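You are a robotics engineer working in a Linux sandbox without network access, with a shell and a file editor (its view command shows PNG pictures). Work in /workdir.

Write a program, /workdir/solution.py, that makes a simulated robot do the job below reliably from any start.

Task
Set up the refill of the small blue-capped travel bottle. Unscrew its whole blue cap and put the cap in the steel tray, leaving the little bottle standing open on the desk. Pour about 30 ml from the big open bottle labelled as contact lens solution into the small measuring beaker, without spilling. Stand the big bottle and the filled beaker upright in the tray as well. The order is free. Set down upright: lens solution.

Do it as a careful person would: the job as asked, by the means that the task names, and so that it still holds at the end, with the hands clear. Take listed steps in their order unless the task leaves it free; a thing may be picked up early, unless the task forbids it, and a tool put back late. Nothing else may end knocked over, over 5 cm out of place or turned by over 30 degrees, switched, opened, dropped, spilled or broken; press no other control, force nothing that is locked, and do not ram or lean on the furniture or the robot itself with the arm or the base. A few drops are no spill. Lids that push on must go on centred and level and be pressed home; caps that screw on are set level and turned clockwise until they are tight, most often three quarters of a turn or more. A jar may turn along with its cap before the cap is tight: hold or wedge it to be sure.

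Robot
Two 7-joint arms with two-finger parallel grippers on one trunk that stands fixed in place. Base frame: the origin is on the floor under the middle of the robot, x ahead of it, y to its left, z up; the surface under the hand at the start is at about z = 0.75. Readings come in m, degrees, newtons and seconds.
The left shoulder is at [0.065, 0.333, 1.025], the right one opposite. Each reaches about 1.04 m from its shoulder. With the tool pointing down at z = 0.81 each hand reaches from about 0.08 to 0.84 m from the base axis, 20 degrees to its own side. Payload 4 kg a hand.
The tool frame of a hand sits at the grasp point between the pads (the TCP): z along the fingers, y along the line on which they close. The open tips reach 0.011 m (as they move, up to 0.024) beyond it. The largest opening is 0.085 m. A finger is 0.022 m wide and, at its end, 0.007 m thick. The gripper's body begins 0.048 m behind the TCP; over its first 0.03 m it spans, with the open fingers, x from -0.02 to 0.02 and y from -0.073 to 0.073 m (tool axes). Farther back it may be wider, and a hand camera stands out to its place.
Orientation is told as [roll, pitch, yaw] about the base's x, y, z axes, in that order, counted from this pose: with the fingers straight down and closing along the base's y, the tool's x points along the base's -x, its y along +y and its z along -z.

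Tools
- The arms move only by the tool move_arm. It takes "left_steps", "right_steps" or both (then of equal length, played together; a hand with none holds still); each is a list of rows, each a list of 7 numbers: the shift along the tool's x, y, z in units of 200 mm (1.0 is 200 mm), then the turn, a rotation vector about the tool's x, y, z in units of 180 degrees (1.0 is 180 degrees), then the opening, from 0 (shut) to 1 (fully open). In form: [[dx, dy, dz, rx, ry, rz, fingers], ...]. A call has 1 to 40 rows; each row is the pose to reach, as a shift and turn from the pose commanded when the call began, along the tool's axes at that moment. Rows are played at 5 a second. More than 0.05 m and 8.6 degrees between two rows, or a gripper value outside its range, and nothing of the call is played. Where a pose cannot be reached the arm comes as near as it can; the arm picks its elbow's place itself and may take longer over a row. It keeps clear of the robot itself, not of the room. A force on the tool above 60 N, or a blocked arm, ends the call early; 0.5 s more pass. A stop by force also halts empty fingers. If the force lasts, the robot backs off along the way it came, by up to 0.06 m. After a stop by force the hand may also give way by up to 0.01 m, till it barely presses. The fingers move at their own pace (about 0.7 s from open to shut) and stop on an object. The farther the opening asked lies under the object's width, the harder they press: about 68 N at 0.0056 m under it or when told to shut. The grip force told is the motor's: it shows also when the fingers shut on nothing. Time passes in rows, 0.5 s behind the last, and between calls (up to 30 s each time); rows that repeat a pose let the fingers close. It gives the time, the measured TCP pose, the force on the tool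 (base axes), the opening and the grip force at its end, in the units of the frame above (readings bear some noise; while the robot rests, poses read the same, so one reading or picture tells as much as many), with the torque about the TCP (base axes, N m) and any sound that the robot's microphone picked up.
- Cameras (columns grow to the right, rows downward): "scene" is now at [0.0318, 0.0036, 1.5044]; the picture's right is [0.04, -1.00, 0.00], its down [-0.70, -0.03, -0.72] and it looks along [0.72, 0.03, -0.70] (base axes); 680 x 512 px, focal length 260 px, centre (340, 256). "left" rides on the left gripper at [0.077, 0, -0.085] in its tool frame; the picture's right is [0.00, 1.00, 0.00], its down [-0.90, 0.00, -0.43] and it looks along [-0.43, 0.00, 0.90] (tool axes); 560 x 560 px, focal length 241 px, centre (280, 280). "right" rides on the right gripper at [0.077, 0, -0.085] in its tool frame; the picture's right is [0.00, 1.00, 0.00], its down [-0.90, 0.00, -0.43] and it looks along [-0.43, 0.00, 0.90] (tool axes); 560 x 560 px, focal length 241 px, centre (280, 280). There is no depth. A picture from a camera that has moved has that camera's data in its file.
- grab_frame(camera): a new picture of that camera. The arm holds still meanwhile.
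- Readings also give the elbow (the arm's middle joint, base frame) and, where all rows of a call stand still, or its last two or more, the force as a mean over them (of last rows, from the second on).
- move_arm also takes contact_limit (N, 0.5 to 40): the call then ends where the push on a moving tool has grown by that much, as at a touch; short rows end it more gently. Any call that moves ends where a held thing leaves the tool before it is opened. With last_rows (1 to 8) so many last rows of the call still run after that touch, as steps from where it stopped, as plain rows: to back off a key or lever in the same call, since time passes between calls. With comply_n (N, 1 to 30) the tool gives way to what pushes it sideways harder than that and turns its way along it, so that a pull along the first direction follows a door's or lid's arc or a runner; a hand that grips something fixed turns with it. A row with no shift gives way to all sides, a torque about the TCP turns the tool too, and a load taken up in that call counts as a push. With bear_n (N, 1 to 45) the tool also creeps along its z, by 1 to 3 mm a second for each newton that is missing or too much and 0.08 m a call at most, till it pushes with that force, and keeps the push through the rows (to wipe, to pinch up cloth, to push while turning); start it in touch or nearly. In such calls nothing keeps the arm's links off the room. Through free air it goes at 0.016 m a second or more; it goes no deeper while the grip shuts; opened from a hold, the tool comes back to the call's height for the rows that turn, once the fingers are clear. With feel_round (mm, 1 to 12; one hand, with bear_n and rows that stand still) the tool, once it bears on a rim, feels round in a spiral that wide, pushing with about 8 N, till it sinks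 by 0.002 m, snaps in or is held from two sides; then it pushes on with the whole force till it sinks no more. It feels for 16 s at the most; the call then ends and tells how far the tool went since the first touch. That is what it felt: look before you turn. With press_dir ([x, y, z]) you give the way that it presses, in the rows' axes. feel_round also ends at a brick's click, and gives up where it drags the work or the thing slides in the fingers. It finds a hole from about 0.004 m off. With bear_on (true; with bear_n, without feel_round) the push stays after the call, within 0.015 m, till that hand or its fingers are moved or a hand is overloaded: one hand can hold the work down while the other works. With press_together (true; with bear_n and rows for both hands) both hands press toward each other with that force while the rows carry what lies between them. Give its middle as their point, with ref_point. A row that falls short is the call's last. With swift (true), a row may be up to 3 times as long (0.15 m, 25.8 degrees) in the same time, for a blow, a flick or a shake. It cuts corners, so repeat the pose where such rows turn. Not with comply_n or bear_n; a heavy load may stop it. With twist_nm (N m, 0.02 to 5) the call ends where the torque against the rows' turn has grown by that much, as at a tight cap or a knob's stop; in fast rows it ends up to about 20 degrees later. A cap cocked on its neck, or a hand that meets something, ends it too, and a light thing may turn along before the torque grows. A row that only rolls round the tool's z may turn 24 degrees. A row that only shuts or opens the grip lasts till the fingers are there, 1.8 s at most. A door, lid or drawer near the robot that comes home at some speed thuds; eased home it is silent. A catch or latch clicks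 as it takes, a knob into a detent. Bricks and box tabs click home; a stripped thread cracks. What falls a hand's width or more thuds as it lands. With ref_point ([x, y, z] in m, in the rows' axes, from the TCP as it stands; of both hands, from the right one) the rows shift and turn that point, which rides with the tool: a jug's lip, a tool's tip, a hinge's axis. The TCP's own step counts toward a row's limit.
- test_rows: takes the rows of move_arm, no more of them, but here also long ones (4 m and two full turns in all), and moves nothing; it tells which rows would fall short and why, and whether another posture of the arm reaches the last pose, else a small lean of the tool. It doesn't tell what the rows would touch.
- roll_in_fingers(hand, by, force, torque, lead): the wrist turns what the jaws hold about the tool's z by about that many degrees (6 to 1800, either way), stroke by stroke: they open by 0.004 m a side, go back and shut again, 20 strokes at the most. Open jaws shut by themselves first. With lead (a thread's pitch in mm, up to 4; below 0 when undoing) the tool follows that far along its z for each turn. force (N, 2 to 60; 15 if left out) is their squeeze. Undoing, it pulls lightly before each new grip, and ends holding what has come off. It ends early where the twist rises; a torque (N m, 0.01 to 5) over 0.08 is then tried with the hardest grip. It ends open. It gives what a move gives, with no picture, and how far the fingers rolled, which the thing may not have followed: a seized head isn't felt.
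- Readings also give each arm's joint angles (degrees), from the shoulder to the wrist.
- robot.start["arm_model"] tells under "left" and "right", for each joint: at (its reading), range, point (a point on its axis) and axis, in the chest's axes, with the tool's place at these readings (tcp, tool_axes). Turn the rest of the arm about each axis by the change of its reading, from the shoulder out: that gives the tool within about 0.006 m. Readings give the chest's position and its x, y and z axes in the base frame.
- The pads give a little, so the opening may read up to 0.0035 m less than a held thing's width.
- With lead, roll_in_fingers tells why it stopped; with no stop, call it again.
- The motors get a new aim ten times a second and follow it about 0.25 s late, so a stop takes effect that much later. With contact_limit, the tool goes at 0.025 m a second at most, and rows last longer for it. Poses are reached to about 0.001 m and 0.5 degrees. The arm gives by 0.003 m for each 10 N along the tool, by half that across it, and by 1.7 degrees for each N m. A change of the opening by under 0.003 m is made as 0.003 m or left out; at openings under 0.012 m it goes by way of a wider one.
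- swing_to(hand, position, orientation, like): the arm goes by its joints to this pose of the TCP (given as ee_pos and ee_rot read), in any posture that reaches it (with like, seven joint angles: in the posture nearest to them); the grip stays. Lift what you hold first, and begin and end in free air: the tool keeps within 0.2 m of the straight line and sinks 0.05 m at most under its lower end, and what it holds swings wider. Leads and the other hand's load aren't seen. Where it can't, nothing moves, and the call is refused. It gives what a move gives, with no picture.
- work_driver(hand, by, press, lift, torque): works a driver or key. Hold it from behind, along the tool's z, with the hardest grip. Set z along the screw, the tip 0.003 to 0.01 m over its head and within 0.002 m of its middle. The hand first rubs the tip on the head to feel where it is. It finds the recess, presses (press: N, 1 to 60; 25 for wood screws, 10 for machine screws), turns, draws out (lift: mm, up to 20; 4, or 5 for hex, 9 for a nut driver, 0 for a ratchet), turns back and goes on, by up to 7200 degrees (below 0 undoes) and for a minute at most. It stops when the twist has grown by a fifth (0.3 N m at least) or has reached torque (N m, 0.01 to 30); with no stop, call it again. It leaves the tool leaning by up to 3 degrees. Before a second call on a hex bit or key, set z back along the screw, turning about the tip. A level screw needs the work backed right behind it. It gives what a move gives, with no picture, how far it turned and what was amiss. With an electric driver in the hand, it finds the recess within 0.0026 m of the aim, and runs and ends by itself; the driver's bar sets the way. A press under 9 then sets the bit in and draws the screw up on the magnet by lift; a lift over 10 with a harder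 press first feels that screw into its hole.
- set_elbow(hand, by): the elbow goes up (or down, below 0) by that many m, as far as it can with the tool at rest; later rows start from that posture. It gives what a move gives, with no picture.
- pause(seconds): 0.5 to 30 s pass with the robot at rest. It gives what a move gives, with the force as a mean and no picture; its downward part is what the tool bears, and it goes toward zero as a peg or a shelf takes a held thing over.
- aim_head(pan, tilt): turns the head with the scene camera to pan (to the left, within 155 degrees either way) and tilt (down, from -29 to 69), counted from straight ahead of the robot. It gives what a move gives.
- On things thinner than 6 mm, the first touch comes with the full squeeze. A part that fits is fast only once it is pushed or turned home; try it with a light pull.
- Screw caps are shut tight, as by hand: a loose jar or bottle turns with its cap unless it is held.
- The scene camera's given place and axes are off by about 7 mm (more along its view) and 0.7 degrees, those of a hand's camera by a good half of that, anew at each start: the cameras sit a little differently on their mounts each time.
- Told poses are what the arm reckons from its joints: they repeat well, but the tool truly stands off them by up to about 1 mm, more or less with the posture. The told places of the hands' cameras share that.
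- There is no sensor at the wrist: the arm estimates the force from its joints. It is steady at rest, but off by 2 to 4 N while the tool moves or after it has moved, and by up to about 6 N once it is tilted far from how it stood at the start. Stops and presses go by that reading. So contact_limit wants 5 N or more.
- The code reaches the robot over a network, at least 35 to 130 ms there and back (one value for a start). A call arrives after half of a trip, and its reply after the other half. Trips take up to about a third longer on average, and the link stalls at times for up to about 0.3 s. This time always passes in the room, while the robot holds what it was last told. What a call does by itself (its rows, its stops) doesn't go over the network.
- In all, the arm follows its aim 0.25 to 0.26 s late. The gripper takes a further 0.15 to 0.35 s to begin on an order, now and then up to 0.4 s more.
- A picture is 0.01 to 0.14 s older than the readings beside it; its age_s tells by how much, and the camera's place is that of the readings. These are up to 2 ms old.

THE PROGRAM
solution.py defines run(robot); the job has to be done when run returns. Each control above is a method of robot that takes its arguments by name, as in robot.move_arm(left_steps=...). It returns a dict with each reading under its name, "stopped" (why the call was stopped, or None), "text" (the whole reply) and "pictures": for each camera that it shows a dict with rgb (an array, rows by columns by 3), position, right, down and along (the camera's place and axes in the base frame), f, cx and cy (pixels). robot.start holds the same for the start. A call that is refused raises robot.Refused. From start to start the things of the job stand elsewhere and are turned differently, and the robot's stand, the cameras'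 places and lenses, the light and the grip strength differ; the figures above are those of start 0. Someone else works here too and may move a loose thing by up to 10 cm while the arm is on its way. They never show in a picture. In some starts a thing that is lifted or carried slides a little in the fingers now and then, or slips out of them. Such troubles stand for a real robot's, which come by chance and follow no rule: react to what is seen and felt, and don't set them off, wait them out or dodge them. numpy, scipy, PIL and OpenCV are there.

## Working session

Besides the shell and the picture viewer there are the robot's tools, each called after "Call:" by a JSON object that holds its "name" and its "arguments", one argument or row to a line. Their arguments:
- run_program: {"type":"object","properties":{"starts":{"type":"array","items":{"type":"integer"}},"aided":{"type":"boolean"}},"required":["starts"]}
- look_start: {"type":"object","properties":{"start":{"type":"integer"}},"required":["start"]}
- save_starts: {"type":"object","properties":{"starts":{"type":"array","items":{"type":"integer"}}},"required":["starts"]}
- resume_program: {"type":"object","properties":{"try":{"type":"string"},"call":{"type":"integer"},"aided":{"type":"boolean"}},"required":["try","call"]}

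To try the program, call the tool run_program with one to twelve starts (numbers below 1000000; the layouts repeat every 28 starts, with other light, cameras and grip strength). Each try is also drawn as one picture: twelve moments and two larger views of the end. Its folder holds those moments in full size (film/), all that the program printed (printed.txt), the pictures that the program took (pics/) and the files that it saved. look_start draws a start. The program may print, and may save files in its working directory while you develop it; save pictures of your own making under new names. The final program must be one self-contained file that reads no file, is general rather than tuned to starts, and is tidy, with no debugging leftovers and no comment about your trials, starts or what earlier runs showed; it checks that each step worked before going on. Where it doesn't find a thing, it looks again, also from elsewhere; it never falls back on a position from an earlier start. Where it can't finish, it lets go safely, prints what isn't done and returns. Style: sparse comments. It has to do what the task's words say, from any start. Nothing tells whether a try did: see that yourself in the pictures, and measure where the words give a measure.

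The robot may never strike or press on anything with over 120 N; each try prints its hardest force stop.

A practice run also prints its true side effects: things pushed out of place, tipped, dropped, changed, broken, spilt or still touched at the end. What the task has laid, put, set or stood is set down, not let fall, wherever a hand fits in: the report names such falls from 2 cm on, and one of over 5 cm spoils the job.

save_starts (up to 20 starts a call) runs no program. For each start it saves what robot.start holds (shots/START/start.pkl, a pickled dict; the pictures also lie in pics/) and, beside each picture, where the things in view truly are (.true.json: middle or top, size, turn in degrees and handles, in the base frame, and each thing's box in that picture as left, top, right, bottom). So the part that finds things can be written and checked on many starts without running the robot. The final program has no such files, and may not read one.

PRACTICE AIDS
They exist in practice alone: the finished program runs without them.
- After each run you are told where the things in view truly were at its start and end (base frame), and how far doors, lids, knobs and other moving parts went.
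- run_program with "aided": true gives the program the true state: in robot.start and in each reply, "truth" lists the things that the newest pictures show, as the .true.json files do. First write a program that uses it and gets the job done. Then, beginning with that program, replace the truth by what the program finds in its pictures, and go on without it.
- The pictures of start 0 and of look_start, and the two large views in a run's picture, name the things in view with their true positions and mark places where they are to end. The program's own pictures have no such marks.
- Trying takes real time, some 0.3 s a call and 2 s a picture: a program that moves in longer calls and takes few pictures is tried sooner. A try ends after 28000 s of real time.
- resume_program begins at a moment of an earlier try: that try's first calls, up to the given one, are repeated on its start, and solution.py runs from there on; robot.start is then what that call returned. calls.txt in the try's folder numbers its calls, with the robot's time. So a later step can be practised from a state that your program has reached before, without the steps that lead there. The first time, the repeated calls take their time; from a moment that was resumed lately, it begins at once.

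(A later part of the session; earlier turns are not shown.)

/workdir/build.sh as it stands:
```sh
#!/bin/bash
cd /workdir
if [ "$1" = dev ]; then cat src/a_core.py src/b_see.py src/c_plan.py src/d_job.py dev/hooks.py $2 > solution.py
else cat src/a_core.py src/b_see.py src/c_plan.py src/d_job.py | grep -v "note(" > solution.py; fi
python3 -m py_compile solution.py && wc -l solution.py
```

```bash
cd /workdir; cat src/d_job.py; cat dev/r3.py; cat dev/hooks.py; cat dev/lay.py; cat dev/side.py
```

```text
AMOUNT, READING_TILT, STEEPEST_TILT = 30.0, 78.0, 112.0
# A dose in ml is this times the squared tilt beyond the brim; the brim recedes by a degree for so many ml.
DOSE_GAIN, BRIM_SHIFT = 1.6, 17.0
DESK_PLACES = ((0.6, 0.15), (0.85, 0.2), (0.75, -0.2))


class Job(Planner):
    def __init__(self, robot):
        super().__init__(robot)
        self.home, self.cap_is_laid, self.poured, self.tries = None, False, 0.0, collections.Counter()

    def rest(self, *hands):
        for hand in hands or (self.right, self.left):
            hand.reach(REST, self.room(hand))
            if hand.opening < FULL_GAP - 0.002:
                hand.fingers(FULL_GAP)

    def views_of(self, place):
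        """Closer views of a place from three sides, and that of the head."""
        views, distance = [], 0.2 if "bottle" in self.scene.seen else 0.36
        for hand, sides in ((self.left, (-30, 25)), (self.right, (15,))):
            for side in sides:
                az, routes = bearing(place - hand.chain.shoulder) + side, []
                for off, dip, more in itertools.product((0, -15, 15, -30, 30), (55, 42, 68), (0.0, 0.07, 0.15)):
                    pose = backed((vec(*place[:2], DESK), aim(az + off, dip)), distance + more)
                    routes.append(Route([raised(pose), pose], abs(off) / 30 + abs(dip - 55) / 30 + more * 12))
                route = hand.choose(routes, [(self.room(hand), FULL_GAP, False)] * 2, self.room(hand))
                if route:
                    hand.swing(route.joints[0])
                    hand.go(route.poses[1:])
                    views.append(self.scene.view(hand.name))
                    hand.go(route.poses[:1])
            self.rest(hand)
        return views + [self.scene.view("scene")]

    def survey(self):
        """Looks over the desk from rest, then from nearer by for what is missing or may have fallen."""
        self.rest()
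        views = [self.scene.view(camera) for camera in CAMERAS]
        self.scene.survey(views)
        last_seen = [self.things[kind].foot for kind in self.scene.missing() if kind in self.things]
        for place in last_seen + [vec(x, y, DESK) for x, y in DESK_PLACES]:
            if self.scene.missing():
                self.scene.hunt(self.views_of(place))
        if not self.scene.tray:
            raise Trouble("the tray is not to be seen")
        self.scene.map_room(views)

    def take(self, route):
        """Goes in with two close looks on the way, and grips; returns the pose of the grip."""
        hand, kind = route.hand, route.kind
        opening, width = GRIPS[route.grip][2:]
        planned, grasp = self.things[kind].foot, route.poses[3]
        hand.fingers(opening)
        hand.swing(route.joints[0])
        for back in (0.12, 0.06):
            hand.go([backed(grasp, back)])
            if not self.scene.look(kind, hand.name) or np.linalg.norm(self.things[kind].foot - planned) > 0.015:
                raise Trouble(f"the {kind} is not where it was")
            grasp = grip_pose(route.grip, self.things[kind], route.az, route.dip)
        hand.go([backed(grasp, 0.05), grasp], stride=0.005, contact_limit=8)
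        self.scene.doubted.add(kind)
        hand.fingers(width - 0.007 if kind == "beaker" else 0.0)
        note("grip", route.grip, hand.gap, self.readings[hand.name + "_finger_force"], self.readings[hand.name + "_wrist_force"])
        if abs(hand.gap - width) > 0.005:
            raise Trouble(f"the {kind} is not between the fingers")
        hand.hold = Hold(gripped(route.grip, self.things[kind], route.az), grasp, opening)
        self.scene.see_hold(hand, self.scene.view(hand.name, masked=False))
        hand.hold.first_offset = hand.hold.offset
        return grasp

    def check_hold(self, hand, view):
        seen = self.scene.see_hold(hand, view)
        if np.linalg.norm(hand.hold.offset - hand.hold.first_offset) > 0.008:
            raise Trouble(f"the {hand.hold.thing.kind} has slid in the fingers")
        return seen

    def carry(self, hand, poses):
        """Goes through the poses, with a look at the held thing every so often."""
        for goal in poses:
            for pose in between(hand.hold.trail[-1], goal, 0.12, 50):
                hand.go([pose], stride=0.015, twist=3.5)
                hand.hold.trail.append(pose)
                self.check_hold(hand, self.scene.view(hand.name, masked=False))

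    def set_down(self, hand, pose):
        """Lowers the held thing till it touches, and opens the fingers."""
        for _ in range(3):
            if not hand.move([backed(pose, up=0.008)], stride=0.005, contact_limit=8):
                hand.move([backed(pose, up=-0.01)], stride=0.002, contact_limit=8)
            note("down", (self.readings["stopped"] or "")[:70], hand.pose[0] - pose[0], self.readings[hand.name + "_wrist_force"], hand.gap)
            if hand.pose[0][2] < pose[0][2] + 0.018 or hand.gap < 0.012:
                break
        held = hand.gap > 0.012
        hand.fingers(hand.hold.opening)
        hand.hold = None
        return held

    def put_back(self, hand):
        """Takes the held thing back by the way it came, allowing for what it slides."""
        hold = hand.hold
        while len(hold.trail) > 1:
            if hand.misses(hold.corrected(hold.trail[-1])) > 0.006:
                hand.go([hold.corrected(hold.trail[-1])], stride=0.015, twist=3.5)
                self.scene.see_hold(hand, self.scene.view(hand.name, masked=False))
            hold.trail.pop()
        self.set_down(hand, hold.corrected(hold.trail[0]))

    def withdraw(self, hand):
        hand.move([backed(hand.pose, 0.07)], stride=0.02)
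        hand.move([raised(hand.pose)])

    def put(self, route):
        hand, kind = route.hand, route.kind
        grasp = self.take(route)
        self.carry(hand, [raised(grasp, route.poses[4][0][2])])
        if self.scene.tray_has_moved():
            raise Trouble("the tray is not where it was")
        self.carry(hand, route.poses[5:6])
        if self.scene.tray_has_moved():
            raise Trouble("the tray is not where it was")
        held = self.set_down(hand, route.poses[6])
        self.things[kind] = route.goal
        self.cap_is_laid |= held and kind == "cap"
        hand.go(route.poses[7:8], stride=0.02)
        self.scene.look(kind, hand.name)
        hand.go(route.poses[8:])

    def cap_is_loose(self, pose):
        """Pulls lightly: a cap that is still on its thread draws the other hand along."""
        before, pulled = self.left.pose[0], backed(pose, 0.005)
        self.right.trace(pose, [backed(pose, 0.0025), pulled, pulled])
        loose = (before - self.left.pose[0]) @ pose[1][:, 2] < 0.0012
        note("  pull", (before - self.left.pose[0]) @ pose[1][:, 2] * 1000, self.right.gap)
        if not loose:
            self.right.trace(pulled, [pose])
        return loose

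    def unscrew(self, foot, axes):
        """The right hand turns the cap off stroke by stroke, and ends holding it."""
        right, balls = self.right, self.left.balls()
        room = self.room(right, ["travel"], balls[np.linalg.norm(balls[:, :3] - self.left.pose[0], axis=1) > 0.14])
        route = right.choose([Route(unscrewing_poses(foot, axes))], [(room, 0.04, False)] * 5, self.room(right))
        if not route:
            raise Trouble("the right hand cannot get at the cap")
        right.fingers(0.045)
        right.swing(route.joints[0])
        right.go(route.poses[1:2])
        self.check_hold(self.left, self.scene.view("left", masked=False))
        foot = foot + self.left.pose[1] @ self.left.hold.offset
        first, last = unscrewing_poses(self.scene.centre_cap("right", foot, axes * [-1, 1, -1]), axes)[2:4]
        right.go([first], stride=0.005, contact_limit=8)
        rise = PITCH * STROKE / 360
        for stroke in range(1, 16):
            right.fingers(0.0)
            if abs(right.gap - 0.024) > 0.005:
                raise Trouble("the cap is not between the fingers")
            right.trace(first, between(first, backed(last, rise), 1.0, 8.0))
            note("stroke", right.gap, (right.pose[0] - first[0]) * 1000, self.readings["right_wrist_force"], self.readings["right_moment"], self.left.pose[0])
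            if stroke > 5 and self.cap_is_loose(last):
                stopped = right.move([backed(last, 0.06)], stride=0.003, contact_limit=7)
                note("off?", stopped, right.gap)
                if not stopped or right.gap < 0.012:
                    return
            right.fingers(0.035)
            right.go([backed(first, rise * min(stroke, 9))], twist=8)
        raise Trouble("the cap does not come off")

    def lay_cap(self):
        right = self.right
        self.scene.tray_has_moved()
        down = self.plan_cap_down()
        if not down:
            raise Trouble("there is no room to lay the cap")
        note("cap down", down.cost, down.clear)
        right.hold.trail = [down.poses[3], down.poses[2]]
        right.go(down.poses[1:3] + [backed(down.poses[3], up=0.03)], stride=0.02)
        right.hold.trail.pop()
        self.cap_is_laid = self.set_down(right, down.poses[3])
        self.things["cap"] = Thing("cap", down.goal)
        right.go([backed(down.poses[3], up=0.06)], stride=0.015)
        self.scene.look("cap", "right")
        right.go(down.poses[4:])

    def uncap(self, route):
        left, right, station = self.left, self.right, route.station
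        grasp = self.take(route)
        if self.home is None:
            self.home = self.things["travel"].foot
        self.carry(left, [raised(grasp, route.poses[4][0][2])] + route.poses[5:])
        foot = left.pose[0] + left.pose[1] @ left.hold.foot
        self.unscrew(foot, station.spin @ aim(station.az, 90))
        self.scene.kinds[-1:] = ["vial", "cap"]
        self.scene.doubted.add("vial")
        self.things["vial"] = left.hold.thing = Thing("vial", self.things.pop("travel").foot)
        right.hold = Hold(Thing("cap", right.pose[0] - UP * 0.022), right.pose, 0.04)
        if right.gap < 0.012:
            raise Trouble("the cap has slipped out of the fingers")
        self.lay_cap()
        self.rest(right)
        self.put_back(left)
        left.go([backed(grasp, 0.06)], stride=0.015)
        self.scene.look("vial", "left")
        left.go([backed(grasp, 0.12), raised(backed(grasp, 0.12))])

    def read_beaker(self):
        view = self.scene.view("left", masked=False)
        self.poured = self.scene.gauge(view)
        if not self.check_hold(self.left, view):
            raise Trouble("the mouth of the bottle is not to be seen")

    def meter(self, at):
        """Tips the bottle over and back, a little farther each time, and reads the beaker in between."""
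        left, tilt, brim, brims = self.left, READING_TILT + 3, STEEPEST_TILT, []
        self.read_beaker()
        while self.poured < AMOUNT - 1.2:
            wanted = min(9.0, 0.8 * (AMOUNT + 0.5 - self.poured))
            tilt = min(tilt + 1.7, np.mean(brims or [brim]) + self.poured / BRIM_SHIFT + np.sqrt(wanted / DOSE_GAIN))
            if tilt > STEEPEST_TILT:
                raise Trouble("no more comes out of the bottle")
            start = left.hold.corrected(at(READING_TILT))
            if left.misses(start) > 0.002:
                left.go([start], stride=0.005)
            eased = (1 - np.cos(np.linspace(0, np.pi, 6 + int((tilt - READING_TILT) / 3))[1:])) / 2
            shares = [*eased, *[1.0] * 6, *(1 - eased), 0.0, 0.0]
            left.trace(start, [left.hold.corrected(at(READING_TILT + (tilt - READING_TILT) * t)) for t in shares])
            before = self.poured
            self.read_beaker()
            dose = max(self.poured - before, 0.0)
            brim = tilt - before / BRIM_SHIFT - np.sqrt(dose / DOSE_GAIN)
            brims = brims[-2:] + [brim] if dose > 1.5 else []
            note("DOSE %.2f -> %.1f" % (tilt, self.poured))

    def pour(self, route):
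        grasp = self.take(route)

        def at(tilt):
            return self.pouring_pose(grasp, route.toward, route.spin, tilt)

        self.carry(self.left, [raised(grasp, route.poses[4][0][2]), route.poses[5], at(45), at(65), at(READING_TILT)])
        self.meter(at)
        self.put_back(self.left)
        self.left.go([backed(grasp, 0.12), raised(backed(grasp, 0.12))], stride=0.02)

    def steps_left(self):
        """(what, the things it needs, plan, do) for all that is not done yet, in the order preferred."""
        steps, filled = [], self.poured > AMOUNT - 3
        for kind in ("travel", "beaker"):
            if kind in self.scene.seen and self.things[kind].lying:
                spots = self.desk_spots(self.things[kind].foot)
                steps.append((f"stand the {kind} up again", [], functools.partial(self.plan_raising, kind, spots), self.put))
        if "travel" in self.scene.kinds:
            steps.append(("unscrew the cap", ["travel"], self.plan_cap, self.uncap))
        else:
            if not (self.cap_is_laid and self.in_tray("cap")):
                steps.append(("put the cap in the tray", ["cap"], self.plan_loose_cap, self.put))
            if not self.scene.stands("vial") or np.linalg.norm(self.things["vial"].foot - self.home) > 0.03:
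                plan = functools.partial(self.plan_homecoming, self.home)
                steps.append(("stand the little bottle on its spot", [], plan, self.put))
        if not (self.in_tray("bottle") if filled else self.bottle_is_staged()):
            steps.append(("stand the big bottle in the tray", ["bottle"], self.plan_bottle, self.put))
        if not self.in_tray("beaker"):
            steps.append(("stand the beaker in the tray", ["beaker"], self.plan_beaker, self.put))
        if not filled:
            steps.append(("pour 30 ml", ["bottle", "beaker"], self.plan_pour, self.pour))
        return steps

    def next_step(self):
        """The first step that has plenty of room, else the one that has the most."""
        found = []
        for what, needs, plan, do in self.steps_left():
            if not all(map(self.scene.stands, needs)) or self.tries[what] >= 5 or found and do == self.pour:
                continue
            route = plan()
            if route:
                route.cost += 1.5 * max(self.tries[what] - 1, 0)
                found.append((route, what, do))
                note("  plan", what, route.hand.name, "c%.1f cl%.3f az%.0f dip%.0f lift%.3f" % (route.cost, route.clear, route.az, route.dip, route.poses[4][0][2] - route.poses[3][0][2]))
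                if route.cost < 3.2:
                    break
        if not found and self.scene.relief is not self.scene.walls:
            self.scene.relief = self.scene.walls
            return self.next_step()
        return min(found, key=lambda step: step[0].cost, default=None)

    def let_go(self):
        """Sets down what is held, by the way it came, and takes both hands clear."""
        for hand in (self.right, self.left):
            try:
                if hand.hold and hand.gap > 0.012:
                    self.put_back(hand)
            except Trouble as trouble:
                print("Trouble:", trouble)
                if hand.gap > 0.012:
                    self.set_down(hand, (vec(*hand.pose[0][:2], hand.hold.trail[0][0][2]), hand.pose[1]))
            if hand.hold:
                (p, R), thing = hand.pose, hand.hold.thing
                self.things[thing.kind] = Thing(thing.kind, (*(p + R @ hand.hold.foot)[:2], DESK), bearing(R @ hand.hold.axes[:, 0]))
                hand.hold = None
            if hand.pose[0][2] < TRAVEL_HEIGHT - 0.02:
                hand.fingers(max(hand.opening, hand.gap + 0.025))
                self.withdraw(hand)
            self.rest(hand)

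    def work(self):
        self.rest()
        self.readings.update(self.robot.aim_head(pan=0, tilt=47))
        for hand in (self.left, self.right):
            self.scene.calibrate(hand)
        self.survey()
        for route, what, do in iter(self.next_step, None):
            self.tries[what] += 1
            note("DO", do.__name__, route.kind)
            try:
                do(route)
            except (Trouble, self.robot.Refused) as trouble:
                print("Trouble:", trouble)
                note("TROUBLE", trouble)
                self.let_go()
            self.survey()


def run(robot):
    job = Job(robot)
    try:
        job.work()
    except (Trouble, robot.Refused) as trouble:
        print("Stopped:", trouble)
    for what, *_ in job.steps_left():
        print("Not done:", what)
    print(f"The beaker holds {job.poured:.0f} ml.")
exec(open('/workdir/dev/replay.py').read())
def desc(r):
    if r is None: return 'NONE'
    return '%s c%.1f cl%.3f az%.0f dip%.0f lift%.2f'%(r.hand.name[0],r.cost,r.clear,r.az,r.dip,r.poses[4][0][2]-r.poses[3][0][2])
for r in sys.argv[1:]:
    job=opened(r); S=job.scene; V=[S.view(c) for c in CAMERAS]; S.survey(V); S.map_room(V); t0=time.time(); out=[]
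    for k in range(7):
        st=job.next_step()
        if not st: break
        route,what,do=st; job.tries[what]+=1; out.append(route.kind+' '+desc(route)+(' WALLS' if S.relief is S.walls else ''))
        if do==job.put: job.things[route.kind]=route.goal
        elif do==job.pour: job.poured=30
        else:
            job.home=job.things['travel'].foot; S.kinds[-1:]=['vial','cap']; job.things['vial']=Thing('vial',job.things.pop('travel').foot); job.things['cap']=Thing('cap',job.cap_spots()[0][0]); S.seen=set(S.kinds); job.cap_is_laid=True
    print(r[9:],' | '.join(out),[s[0] for s in job.steps_left()] or '','%.0fs'%(time.time()-t0),flush=True)


import pickle
np.set_printoptions(precision=3, suppress=True, linewidth=200)
LOG, DEV = open('log.txt', 'w'), {'n': 0, 'truth': {}, 'job': None, 'tag': ''}
def note(*a): print(*[round(x, 3) if isinstance(x, float) else x for x in a], file=LOG, flush=True)
_job_init, _view = Job.__init__, Scene.view
def _init(s, robot):
    _job_init(s, robot); DEV['job'] = s
    grab = robot.grab_frame
    class Spy:
        def __getattr__(self, k): return getattr(robot, k)
        def grab_frame(self, camera):
            import sys
            rep = grab(camera=camera); p = dict(rep['pictures'][camera])
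            DEV['truth'].update({t['name']: t for t in rep.get('truth') or [] if 'centre' in t})
            p['png'] = cv2.imencode('.png', p.pop('rgb')[..., ::-1])[1]
            names = [sys._getframe(k).f_code.co_name for k in range(2, 5)]
            tag = ' '.join(n for n in names if n[0] != '<')
            holds = {h.name: dict(kind=h.hold.thing.kind, foot=h.hold.foot, axes=h.hold.axes, offset=h.hold.offset) for h in (s.left, s.right) if h.hold}
            pickle.dump(dict(p, cam=camera, tag=tag, truth=dict(DEV['truth']), holds=holds, tray=s.scene.tray, mounts=s.scene.mounts, head=s.scene.head_shift,
                             state={k: v for k, v in s.readings.items() if k not in ('pictures', 'arm_model', 'truth', 'text')},
                             things={k: (t.foot, t.yaw, t.lying) for k, t in s.things.items()}), open('d%03d.pkl' % DEV['n'], 'wb'))
            LOG.write('[%d %s %.0fs] ' % (DEV['n'], camera[0], s.readings['time_s'])); DEV['n'] += 1
            return rep
    s.scene.robot = Spy()
Job.__init__ = _init

# dev only: lays things on their side and has them stood up again; falls back on the truth
import traceback
TN = {'beaker': 'measuring beaker', 'travel': 'blue-capped travel bottle', 'vial': 'blue-capped travel bottle'}
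def lay(job, kind, rng):
    thing, grip = job.things[kind], 'beaker' if kind == 'beaker' else 'travel'
    for _ in range(8):
        t = job.scene.tray[0]
        spot = vec(t[0] + rng.uniform(0.14, 0.36), t[1] + rng.uniform(-0.08, 0.22), DESK)
        if rng.random() < 0.2: spot = job.tray_spot(rng.uniform(-.02, .02), rng.uniform(-.07, .07))
        yaw = rng.uniform(0, 360); plans = []
        for hand in (job.left, job.right):
            radial = bearing(thing.foot - hand.chain.shoulder)
            plans.append(job.transfer(hand, grip, kind, [(radial + off, dip, Thing(kind, spot, yaw, True), abs(off) / 80) for off in range(-48, 49, 24) for dip in (22, 32, 45)]))
        route = cheapest(plans)
        if route and route.cost < 6: break
    else: return None
    note('LAY', kind, spot, yaw); job.put(route); DEV['laid'] = yaw
    job.things[kind] = Thing(kind, spot + [*rng.normal(size=2) * 0.035, 0]); job.scene.doubted.add(kind)
    return route.goal
def run(robot):
    job = Job(robot); rng = np.random.default_rng(int(robot.start['left_ee_pos'][0] * 1e4))
    job.rest(); job.readings.update(robot.aim_head(pan=0, tilt=47))
    for hand in (job.left, job.right): job.scene.calibrate(hand)
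    job.survey(); places = DESK_PLACES
    globals()['DESK_PLACES'] = ()
    def attempt(do, route):
        try: do(route)
        except (Trouble, robot.Refused) as t: note('TROUBLE', t); print('Trouble', t); job.let_go()
    for kind in ORDER:
        if kind == 'uncap':
            route = job.plan_cap()
            if route: attempt(job.uncap, route)
            job.survey(); continue
        if not job.scene.stands(kind): continue
        try: goal = lay(job, kind, rng)
        except Trouble as t: note('TROUBLE', t); job.let_go(); job.survey(); continue
        if not goal: continue
        job.survey()
        t = DEV['truth'][TN[kind]]; th = job.things[kind]
        note('RESULT', kind, kind in job.scene.seen, th.lying, th.foot[:2] - t['centre'][:2], wrap(th.yaw - goal.yaw), t)
        pickle.dump(dict(kind=kind, n=DEV['n'], yaw=goal.yaw, truth=t), open('lay%03d.pkl' % DEV['n'], 'wb'))
        if t['tilt'] > 60 and (not th.lying or np.linalg.norm(th.foot[:2] - t['centre'][:2]) > 0.015 or abs(wrap(th.yaw - goal.yaw)) > 30):
            job.things[kind] = Thing(kind, (*t['centre'][:2], goal.foot[2]), goal.yaw, True)
        job.scene.seen.add(kind)
        for _ in range(3):
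            if kind not in job.scene.seen or not job.things[kind].lying: break
            route = job.plan_homecoming(job.home) if kind == 'vial' else job.plan_raising(kind, job.desk_spots(job.things[kind].foot))
            if not route: note('NOPLAN'); break
            note('RAISE', route.hand.name, route.cost, route.clear, route.az, route.dip, route.goal.foot, route.goal.lying)
            attempt(job.put, route); job.survey()
            note('AFTER', DEV['truth'][TN[kind]], job.things[kind].foot, job.things[kind].lying)
ORDER = ['travel', 'uncap', 'vial', 'vial', 'beaker']

_run = run
def run(robot):
    _run(robot)
    job = DEV['job']; left = job.left
    if 'beaker' not in job.things: return
    foot, routes = job.things['beaker'].foot, []
    for az in (-120, -100, -80, -60):
        for roll in (-90, 90):
            for dip in (8, 14):
                R = aim(az, dip) @ turn(UP, roll); pose = foot + UP * 0.045 - heading(az) * 0.085, R
                routes.append(Route([raised(pose), pose], dip / 10))
    left.fingers(0.02)
    r = left.choose(routes, [(job.room(left), 0.02, False)] * 2, job.room(left))
    if r:
        left.swing(r.joints[0]); left.move(r.poses[1:], stride=0.02); job.scene.view('left'); left.move(r.poses[:1])
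```

```bash
cd /workdir; ./build.sh dev; cat dev/replay.py | head -40; ls runs | tail -40; (python3 dev/r3.py $(ls -d runs/012_start3[0-9] runs/012_start2[89] runs/014_start5[23]) > /tmp/r3a.txt 2>&1 &) ; timeout 560 python3 dev/r3.py $(ls -d runs/013_start* runs/014_start5[45]) > /tmp/r3b.txt 2>&1; cat /tmp/r3a.txt /tmp/r3b.txt
```

```text
1564 solution.py
import sys,time; sys.path.insert(0,'/workdir/dev')
for f in ('a_core','b_see','c_plan','d_job'): exec(compile(open(f'/workdir/src/{f}.py').read(),f,'exec'))
from data import *
cv2.setNumThreads(1); np.set_printoptions(precision=2,suppress=True,linewidth=200)
LOGS=[]
def note(*a): LOGS.append(a)
START=pickle.load(open('/workdir/shots/0/start.pkl','rb'))
NAME={'bottle':'lens solution bottle','beaker':'measuring beaker','travel':'blue-capped travel bottle','vial':'blue-capped travel bottle','cap':'bottle cap','tray':'steel tray'}
def true(d,k):
    t=d['truth'][NAME[k]]; return vec(*t['centre'][:2],t['foot_top_z'][0],t['yaw'])
class Fake:
    class Refused(Exception): pass
    def __init__(s): s.start=START; s.pics={}
    def grab_frame(s,camera): return {'pictures':{camera:s.pics[camera]}}
def show(job,fr):
    job.readings.update(fr[-1]['state']); job.robot.pics.update({d['cam']:d for d in fr})
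def opened(run):
    job=Job(Fake()); fr=frames(run,'survey')[:3]; show(job,fr)
    for h in(job.left,job.right): job.scene.calibrate(h)
    return job
012_start38
012_start39
013_start40
013_start41
013_start42
013_start43
013_start44
013_start45
013_start46
013_start47
013_start48
013_start49
013_start50
013_start51
014_start52
014_start53
014_start54
014_start55
014_start60
014_start62
014_start64
014_start65
014_start68
014_start69
014_start75
014_start76
015_start28
015_start31
015_start33
015_start35
015_start42
015_start46
015_start48
015_start50
016_start56
016_start57
016_start58
016_start59
016_start61
016_start63
Traceback (most recent call last):
  File "/workdir/dev/r3.py", line 6, in <module>
    job=opened(r); S=job.scene; V=[S.view(c) for c in CAMERAS]; S.survey(V); S.map_room(V); t0=time.time(); out=[]
  File "<string>", line 18, in opened
  File "<string>", line 16, in show
IndexError: list index out of range
Traceback (most recent call last):
  File "/workdir/dev/r3.py", line 6, in <module>
    job=opened(r); S=job.scene; V=[S.view(c) for c in CAMERAS]; S.survey(V); S.map_room(V); t0=time.time(); out=[]
  File "<string>", line 18, in opened
  File "<string>", line 16, in show
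IndexError: list index out of range
```

```bash
cd /workdir; cat dev/data.py; (python3 dev/r3.py 012_start{28..39} 014_start5{2,3} > /tmp/r3a.txt 2>&1 &) ; timeout 560 python3 dev/r3.py 013_start{40..51} 014_start5{4,5} > /tmp/r3b.txt 2>&1; cat /tmp/r3a.txt /tmp/r3b.txt
```

```text
import pickle,glob,cv2,numpy as np,sys,os
def load(f):
    d=pickle.load(open(f,'rb')); d['rgb']=cv2.imdecode(d['png'],1)[...,::-1].copy(); d['file']=f; return d
def frames(run,tag='',cam=None):
    out=[]
    for f in sorted(glob.glob(f'/workdir/runs/{run}/d[0-9]*.pkl')):
        d=pickle.load(open(f,'rb'))
        if d['tag'].startswith(tag) and cam in (None,d['cam']): d['rgb']=cv2.imdecode(d['png'],1)[...,::-1].copy(); d['file']=f; out.append(d)
    return out
def proj(p,X):
    D=np.asarray(X)-p['position']; w=D@p['along']
    return np.stack([p['cx']+p['f']*(D@p['right'])/w, p['cy']+p['f']*(D@p['down'])/w],-1)
def sheet(ims,cols,out,labels=None):
    h=max(i.shape[0] for i in ims);w=max(i.shape[1] for i in ims); rows=(len(ims)+cols-1)//cols
    M=np.zeros((rows*h,cols*w,3),np.uint8)
    for k,i in enumerate(ims):
        i=np.ascontiguousarray(i[...,::-1]) if i.ndim==3 else cv2.cvtColor(i,cv2.COLOR_GRAY2BGR)
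        if labels: cv2.putText(i,str(labels[k]),(3,12),0,0.42,(0,255,255),1)
        M[k//cols*h:k//cols*h+i.shape[0],k%cols*w:k%cols*w+i.shape[1]]=i
    cv2.imwrite(out,M)
def crop(d,X,half,size):
    "square crop round the point X, half in metres"
    u,v=proj(d,X); r=half*d['f']/((np.asarray(X)-d['position'])@d['along']); k=size/(2*r)
    M=np.array([[k,0,size/2-k*(u-.5)-.5],[0,k,size/2-k*(v-.5)-.5]])
    return cv2.warpAffine(d['rgb'],M,(size,size),flags=cv2.INTER_CUBIC)
if __name__=='__main__':
    fr=frames(sys.argv[1],sys.argv[2]); sc=float(sys.argv[4]) if len(sys.argv)>4 else 1
    if len(sys.argv)>5: fr=eval('fr['+sys.argv[5]+']')
    sheet([cv2.resize(d['rgb'],None,fx=sc,fy=sc,interpolation=cv2.INTER_AREA) for d in fr],int(sys.argv[3]),'/workdir/v/a.png',[d['file'][-8:-4]+' '+d['tag'] for d in fr])
def runs(pat): return [os.path.basename(p) for p in sorted(glob.glob('/workdir/runs/'+pat))]
28 travel l c1.7 cl0.033 az-9 dip24 lift0.05 | bottle r c0.5 cl0.029 az26 dip90 lift0.05 | beaker l c1.0 cl0.029 az5 dip55 lift0.05 | bottle l c1.8 cl0.031 az-90 dip14 lift0.04  20s
29 travel l c1.6 cl0.033 az-12 dip24 lift0.05 | bottle r c1.5 cl0.023 az10 dip75 lift0.05 | beaker l c1.0 cl0.036 az-34 dip55 lift0.05 | bottle l c1.5 cl0.031 az-91 dip14 lift0.04  20s
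30 bottle l c0.8 cl0.023 az-30 dip75 lift0.05 | beaker l c0.9 cl0.031 az-13 dip55 lift0.05 | travel l c2.5 cl0.033 az-20 dip24 lift0.05 | bottle l c1.7 cl0.031 az-90 dip14 lift0.04  24s
31 travel l c1.6 cl0.033 az-13 dip24 lift0.05 | bottle r c0.7 cl0.029 az11 dip90 lift0.05 | beaker l c0.9 cl0.036 az-34 dip55 lift0.05 | bottle l c1.5 cl0.031 az-91 dip14 lift0.04  28s
32 bottle l c1.1 cl0.029 az-7 dip75 lift0.05 | beaker l c0.8 cl0.045 az-10 dip55 lift0.05 | travel l c6.3 cl0.033 az-10 dip24 lift0.05 | bottle l c1.1 cl0.031 az-90 dip14 lift0.04  19s
33 travel l c2.9 cl0.023 az-72 dip19 lift0.05 | bottle l c2.2 cl0.024 az-37 dip42 lift0.05 | beaker l c2.5 cl0.019 az-30 dip55 lift0.08 | bottle l c1.3 cl0.034 az-102 dip14 lift0.04  31s
34 travel l c1.6 cl0.033 az-16 dip24 lift0.05 | bottle l c2.3 cl0.016 az-29 dip58 lift0.05 | beaker l c0.9 cl0.046 az-1 dip70 lift0.05 | bottle l c1.8 cl0.031 az-90 dip14 lift0.04  25s
35 travel l c2.3 cl0.033 az21 dip24 lift0.05 | bottle r c1.0 cl0.023 az19 dip75 lift0.05 | beaker l c0.8 cl0.044 az-15 dip70 lift0.05 | bottle l c1.8 cl0.031 az-91 dip14 lift0.04  27s
36 travel l c1.7 cl0.033 az-12 dip24 lift0.05 | bottle r c0.9 cl0.029 az8 dip75 lift0.05 | beaker l c0.6 cl0.032 az-21 dip55 lift0.05 | bottle l c1.7 cl0.031 az-90 dip14 lift0.04  27s
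37 travel l c1.6 cl0.033 az-15 dip24 lift0.05 | bottle r c0.9 cl0.029 az16 dip90 lift0.05 | beaker l c0.9 cl0.046 az-7 dip70 lift0.05 | bottle l c1.8 cl0.031 az-90 dip14 lift0.04  25s
38 travel l c1.6 cl0.032 az-21 dip24 lift0.05 | bottle r c2.0 cl0.023 az21 dip42 lift0.05 | beaker r c1.3 cl0.021 az46 dip55 lift0.05 | bottle l c0.9 cl0.033 az-90 dip14 lift0.04  21s
39 bottle r c1.3 cl0.022 az22 dip58 lift0.05 | travel l c2.1 cl0.027 az-27 dip24 lift0.05 | beaker l c2.2 cl0.017 az-38 dip43 lift0.05 | bottle l c0.9 cl0.031 az-90 dip14 lift0.04  24s
40 travel l c2.9 cl0.023 az-68 dip19 lift0.05 | bottle r c1.0 cl0.029 az24 dip58 lift0.05 | beaker l c1.0 cl0.028 az-21 dip70 lift0.05 | bottle l c1.7 cl0.031 az-89 dip14 lift0.04  21s
41 beaker r c0.8 cl0.026 az31 dip55 lift0.05 | travel l c3.0 cl0.029 az-12 dip24 lift0.05 | bottle r c3.4 cl0.011 az18 dip42 lift0.05 | bottle l c1.1 cl0.031 az-91 dip14 lift0.04  27s
42 travel l c1.8 cl0.032 az-18 dip24 lift0.05 | bottle r c3.1 cl0.018 az13 dip42 lift0.08 | beaker l c1.4 cl0.021 az-41 dip55 lift0.05 | bottle l c0.9 cl0.031 az-90 dip14 lift0.04  20s
43 bottle r c1.6 cl0.023 az27 dip58 lift0.05 | travel l c2.6 cl0.033 az-16 dip24 lift0.05 | beaker l c1.9 cl0.023 az-76 dip32 lift0.05 | bottle l c1.4 cl0.031 az-90 dip14 lift0.04  31s
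44 travel l c1.8 cl0.025 az-15 dip19 lift0.05 | bottle r c1.8 cl0.021 az0 dip58 lift0.05 | beaker l c0.8 cl0.037 az-21 dip55 lift0.05 | bottle l c1.3 cl0.031 az-90 dip14 lift0.04  20s
45 travel l c2.9 cl0.021 az16 dip19 lift0.05 | bottle l c1.9 cl0.021 az-17 dip42 lift0.05 | beaker l c1.5 cl0.025 az-38 dip55 lift0.05 | bottle l c1.6 cl0.031 az-90 dip14 lift0.04  18s
46 bottle l c1.8 cl0.018 az-34 dip58 lift0.05 | beaker l c0.9 cl0.027 az-1 dip70 lift0.05 | travel l c5.5 cl0.011 az-53 dip19 lift0.05 | bottle l c1.7 cl0.031 az-90 dip14 lift0.04  25s
47 travel l c1.6 cl0.032 az-18 dip24 lift0.05 | bottle r c2.4 cl0.029 az8 dip58 lift0.08 | beaker l c0.6 cl0.046 az-6 dip55 lift0.05 | bottle l c1.0 cl0.033 az-90 dip14 lift0.04  22s
48 bottle l c0.7 cl0.027 az-15 dip75 lift0.05 | beaker l c0.9 cl0.032 az-28 dip55 lift0.05 | travel l c6.3 cl0.029 az-7 dip24 lift0.05 | bottle l c1.5 cl0.031 az-90 dip14 lift0.04  25s
49 travel l c2.2 cl0.033 az-17 dip24 lift0.05 | bottle r c1.2 cl0.024 az32 dip75 lift0.05 | beaker l c0.9 cl0.046 az1 dip70 lift0.05 | bottle l c1.7 cl0.031 az-90 dip14 lift0.04  27s
50 bottle r c2.2 cl0.032 az10 dip58 lift0.08 | beaker l c0.8 cl0.046 az-25 dip70 lift0.05 | travel l c4.5 cl0.011 az-40 dip19 lift0.05 | bottle l c1.1 cl0.031 az-90 dip14 lift0.04  29s
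51 bottle l c2.2 cl0.020 az-33 dip42 lift0.05 | travel l c3.5 cl0.020 az-65 dip19 lift0.05 | beaker r c4.1 cl0.012 az24 dip55 lift0.05 | bottle l c2.2 cl0.021 az-91 dip6 lift0.04  32s
```

```bash
cd /workdir; sleep 45; tail -n 3 /tmp/r3a.txt /tmp/r3b.txt; ./build.sh dev dev/lay.py
```

```text
==> /tmp/r3a.txt <==
38 travel l c1.6 cl0.032 az-21 dip24 lift0.05 | bottle r c2.0 cl0.023 az21 dip42 lift0.05 | beaker r c1.3 cl0.021 az46 dip55 lift0.05 | bottle l c0.9 cl0.033 az-90 dip14 lift0.04  21s
39 bottle r c1.3 cl0.022 az22 dip58 lift0.05 | travel l c2.1 cl0.027 az-27 dip24 lift0.05 | beaker l c2.2 cl0.017 az-38 dip43 lift0.05 | bottle l c0.9 cl0.031 az-90 dip14 lift0.04  24s
52 travel l c1.6 cl0.033 az-12 dip24 lift0.05 | bottle l c1.3 cl0.029 az-26 dip58 lift0.05 | beaker l c1.0 cl0.029 az-3 dip55 lift0.05 | bottle l c1.8 cl0.031 az-90 dip14 lift0.04  25s

==> /tmp/r3b.txt <==
49 travel l c2.2 cl0.033 az-17 dip24 lift0.05 | bottle r c1.2 cl0.024 az32 dip75 lift0.05 | beaker l c0.9 cl0.046 az1 dip70 lift0.05 | bottle l c1.7 cl0.031 az-90 dip14 lift0.04  27s
50 bottle r c2.2 cl0.032 az10 dip58 lift0.08 | beaker l c0.8 cl0.046 az-25 dip70 lift0.05 | travel l c4.5 cl0.011 az-40 dip19 lift0.05 | bottle l c1.1 cl0.031 az-90 dip14 lift0.04  29s
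51 bottle l c2.2 cl0.020 az-33 dip42 lift0.05 | travel l c3.5 cl0.020 az-65 dip19 lift0.05 | beaker r c4.1 cl0.012 az24 dip55 lift0.05 | bottle l c2.2 cl0.021 az-91 dip6 lift0.04  32s
1617 solution.py
```

Call:
{"name": "run_program", "arguments": {
  "starts": [56,57,58,59,61,63],
  "aided": true
}}

```text
start 56: the program ran to its end; ended at 922 s after 452 calls; force stops 0; side effects: none; picture: runs/017_start56/film.png
truly, at the start (base frame, m): blue-capped travel bottle middle [0.829, 0.208, 0.79], turned -80.0 degrees; steel tray top [0.47, 0.112, 0.753], turned -92.0 degrees; lens solution bottle middle [0.571, -0.085, 0.856], turned 100.0 degrees; measuring beaker middle [0.77, 0.393, 0.781], turned 45.0 degrees; steel tray middle [0.47, 0.112, 0.759], turned -90.0 degrees; funnel middle [0.65, 0.529, 0.781], turned -50.0 degrees
truly, at the end (base frame, m): blue-capped travel bottle middle [0.685, 0.11, 0.79], turned -157.0 degrees; steel tray top [0.47, 0.112, 0.753], turned -92.0 degrees; lens solution bottle middle [0.571, -0.085, 0.856], turned 100.0 degrees; measuring beaker middle [0.786, 0.157, 0.781], turned 40.0 degrees
truly, parts that move: blue flip lid turns from 0 (shut) to 150 (open) degrees: -0 at the start, -0 to 2.5 on the way, -0 at the end; pink flip lid turns from 0 (shut) to 150 (open) degrees: -0 at the start, -0 to -0 on the way, -0 at the end; pump head slides from 0 (shut) to 13 (open) mm: -0 at the start, -0 to -0 on the way, -0 at the end; sliding window slides from 0 (shut) to 520 (open) mm: 0 at the start, 0 to 0 on the way, 0 at the end

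start 57: the program ran to its end; ended at 581 s after 277 calls; force stops 0; side effects: travel tipped; travel was pushed out of place; picture: runs/017_start57/film.png
truly, at the start (base frame, m): blue-capped travel bottle middle [0.879, 0.154, 0.79], turned -80.0 degrees; steel tray top [0.52, 0.058, 0.753], turned -92.0 degrees; lens solution bottle middle [0.741, -0.214, 0.856], turned -1.0 degrees; measuring beaker middle [0.861, 0.011, 0.781], turned 39.0 degrees; steel tray middle [0.52, 0.058, 0.759], turned -90.0 degrees; pump head middle [0.662, -0.23, 0.764], slid to -0.0 (shut 0.0, open 0.013); funnel middle [0.7, 0.479, 0.781], turned -50.0 degrees; screw pump middle [0.68, -0.362, 0.767], turned 7.0 degrees
truly, at the end (base frame, m): blue-capped travel bottle middle [0.866, 0.046, 0.764], turned 79.0 degrees; steel tray top [0.52, 0.058, 0.753], turned -92.0 degrees; lens solution bottle middle [0.741, -0.214, 0.856], turned -1.0 degrees; measuring beaker middle [0.861, 0.01, 0.781], turned 39.0 degrees; screw pump middle [0.68, -0.362, 0.767], turned 7.0 degrees
truly, parts that move: pump head slides from 0 (shut) to 13 (open) mm: -0 at the start, -0 to -0 on the way, -0 at the end; pink flip lid turns from 0 (shut) to 150 (open) degrees: -0 at the start, -0 to -0 on the way, -0 at the end; blue flip lid turns from 0 (shut) to 150 (open) degrees: -0 at the start, -0 to -0 on the way, -0 at the end
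Trouble the vial is not where it was

start 58: the program ran to its end; ended at 552 s after 277 calls; force stops 0; side effects: none; picture: runs/017_start58/film.png
truly, at the start (base frame, m): blue-capped travel bottle middle [0.839, 0.045, 0.79], turned -80.0 degrees; steel tray top [0.48, -0.05, 0.753], turned -92.0 degrees; lens solution bottle middle [0.667, -0.009, 0.856], turned -86.0 degrees; measuring beaker middle [0.767, 0.003, 0.781], turned 61.0 degrees; steel tray middle [0.48, -0.05, 0.759], turned -90.0 degrees
truly, at the end (base frame, m): blue-capped travel bottle middle [0.748, 0.157, 0.79], turned -51.0 degrees; steel tray top [0.48, -0.05, 0.753], turned -92.0 degrees; lens solution bottle middle [0.667, -0.009, 0.856], turned -86.0 degrees; measuring beaker middle [0.767, 0.003, 0.781], turned 61.0 degrees; blue flip lid middle [0.437, -0.104, 0.776], turned to -0.0 degrees (shut 0.0, open 150.0)
truly, parts that move: blue flip lid turns from 0 (shut) to 150 (open) degrees: -0 at the start, -0 to -0 on the way, -0 at the end; pump head slides from 0 (shut) to 13 (open) mm: -0 at the start, -0 to -0 on the way, -0 at the end; pink flip lid turns from 0 (shut) to 150 (open) degrees: -0 at the start, -0 to -0 on the way, -0 at the end; sliding window slides from 0 (shut) to 520 (open) mm: 0 at the start, 0 to 0 on the way, 0 at the end

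start 59: the program ran to its end; ended at 950 s after 449 calls; force stops 0; side effects: none; picture: runs/017_start59/film.png
truly, at the start (base frame, m): blue-capped travel bottle middle [0.879, 0.148, 0.79], turned -80.0 degrees; steel tray top [0.52, 0.052, 0.753], turned -92.0 degrees; lens solution bottle middle [0.632, -0.23, 0.856], turned 43.0 degrees; measuring beaker middle [0.812, 0.03, 0.781], turned 61.0 degrees; steel tray middle [0.52, 0.052, 0.759], turned -90.0 degrees
truly, at the end (base frame, m): blue-capped travel bottle middle [0.865, 0.113, 0.79], turned 129.0 degrees; steel tray top [0.52, 0.052, 0.753], turned -92.0 degrees; lens solution bottle middle [0.632, -0.23, 0.856], turned 43.0 degrees; measuring beaker middle [0.826, 0.023, 0.781], turned 53.0 degrees
truly, parts that move: blue flip lid turns from 0 (shut) to 150 (open) degrees: -0 at the start, -0 to -0 on the way, -0 at the end; pump head slides from 0 (shut) to 13 (open) mm: -0 at the start, -0 to -0 on the way, -0 at the end; pink flip lid turns from 0 (shut) to 150 (open) degrees: -0 at the start, -0 to -0 on the way, -0 at the end
Trouble the left hand did not get there (stopped in row 4 (left hand): the held thing left the tool; the commanded pose is now the measured one)

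start 61: the program ran to its end; ended at 1203 s after 542 calls; force stops 0; side effects: travel tipped; travel was pushed out of place; picture: runs/017_start61/film.png
truly, at the start (base frame, m): blue-capped travel bottle middle [0.829, -0.005, 0.79], turned -80.0 degrees; steel tray top [0.47, -0.1, 0.753], turned -92.0 degrees; lens solution bottle middle [0.79, -0.204, 0.856], turned -151.0 degrees; measuring beaker middle [0.774, -0.069, 0.781], turned 128.0 degrees; steel tray middle [0.47, -0.1, 0.759], turned -90.0 degrees
truly, at the end (base frame, m): blue-capped travel bottle middle [0.464, -0.064, 0.768], turned -88.0 degrees; steel tray top [0.47, -0.101, 0.753], turned -92.0 degrees; lens solution bottle middle [0.79, -0.204, 0.856], turned -151.0 degrees; measuring beaker middle [0.82, -0.136, 0.781], turned 93.0 degrees; blue flip lid middle [0.436, -0.186, 0.776], turned to -0.0 degrees (shut 0.0, open 150.0); bottle cap middle [0.437, -0.186, 0.764], turned -113.0 degrees
truly, parts that move: blue flip lid turns from 0 (shut) to 150 (open) degrees: -0 at the start, -0 to -0 on the way, -0 at the end; pump head slides from 0 (shut) to 13 (open) mm: -0 at the start, -0 to -0 on the way, -0 at the end
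Trouble the vial is not where it was
Trouble the beaker has slid in the fingers

start 63: the program ran to its end; ended at 909 s after 416 calls; force stops 0; side effects: travel tipped; travel was pushed out of place; picture: runs/017_start63/film.png
truly, at the start (base frame, m): blue-capped travel bottle middle [0.829, 0.128, 0.79], turned -80.0 degrees; steel tray top [0.47, 0.033, 0.753], turned -92.0 degrees; lens solution bottle middle [0.692, -0.119, 0.856], turned -71.0 degrees; measuring beaker middle [0.632, 0.179, 0.781], turned -32.0 degrees; steel tray middle [0.47, 0.033, 0.759], turned -90.0 degrees
truly, at the end (base frame, m): blue-capped travel bottle middle [0.418, 0.023, 0.768], turned 155.0 degrees; steel tray top [0.47, 0.033, 0.753], turned -92.0 degrees; lens solution bottle middle [0.692, -0.119, 0.856], turned -71.0 degrees; measuring beaker middle [0.661, 0.123, 0.781], turned -67.0 degrees
truly, parts that move: pump head slides from 0 (shut) to 13 (open) mm: -0 at the start, -0 to -0 on the way, -0 at the end; blue flip lid turns from 0 (shut) to 150 (open) degrees: -0 at the start, -0 to -0 on the way, -0 at the end; pink flip lid turns from 0 (shut) to 150 (open) degrees: -0 at the start, -0 to -0 on the way, -0 at the end
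Trouble the vial is not where it was
Trouble the vial is not where it was
```

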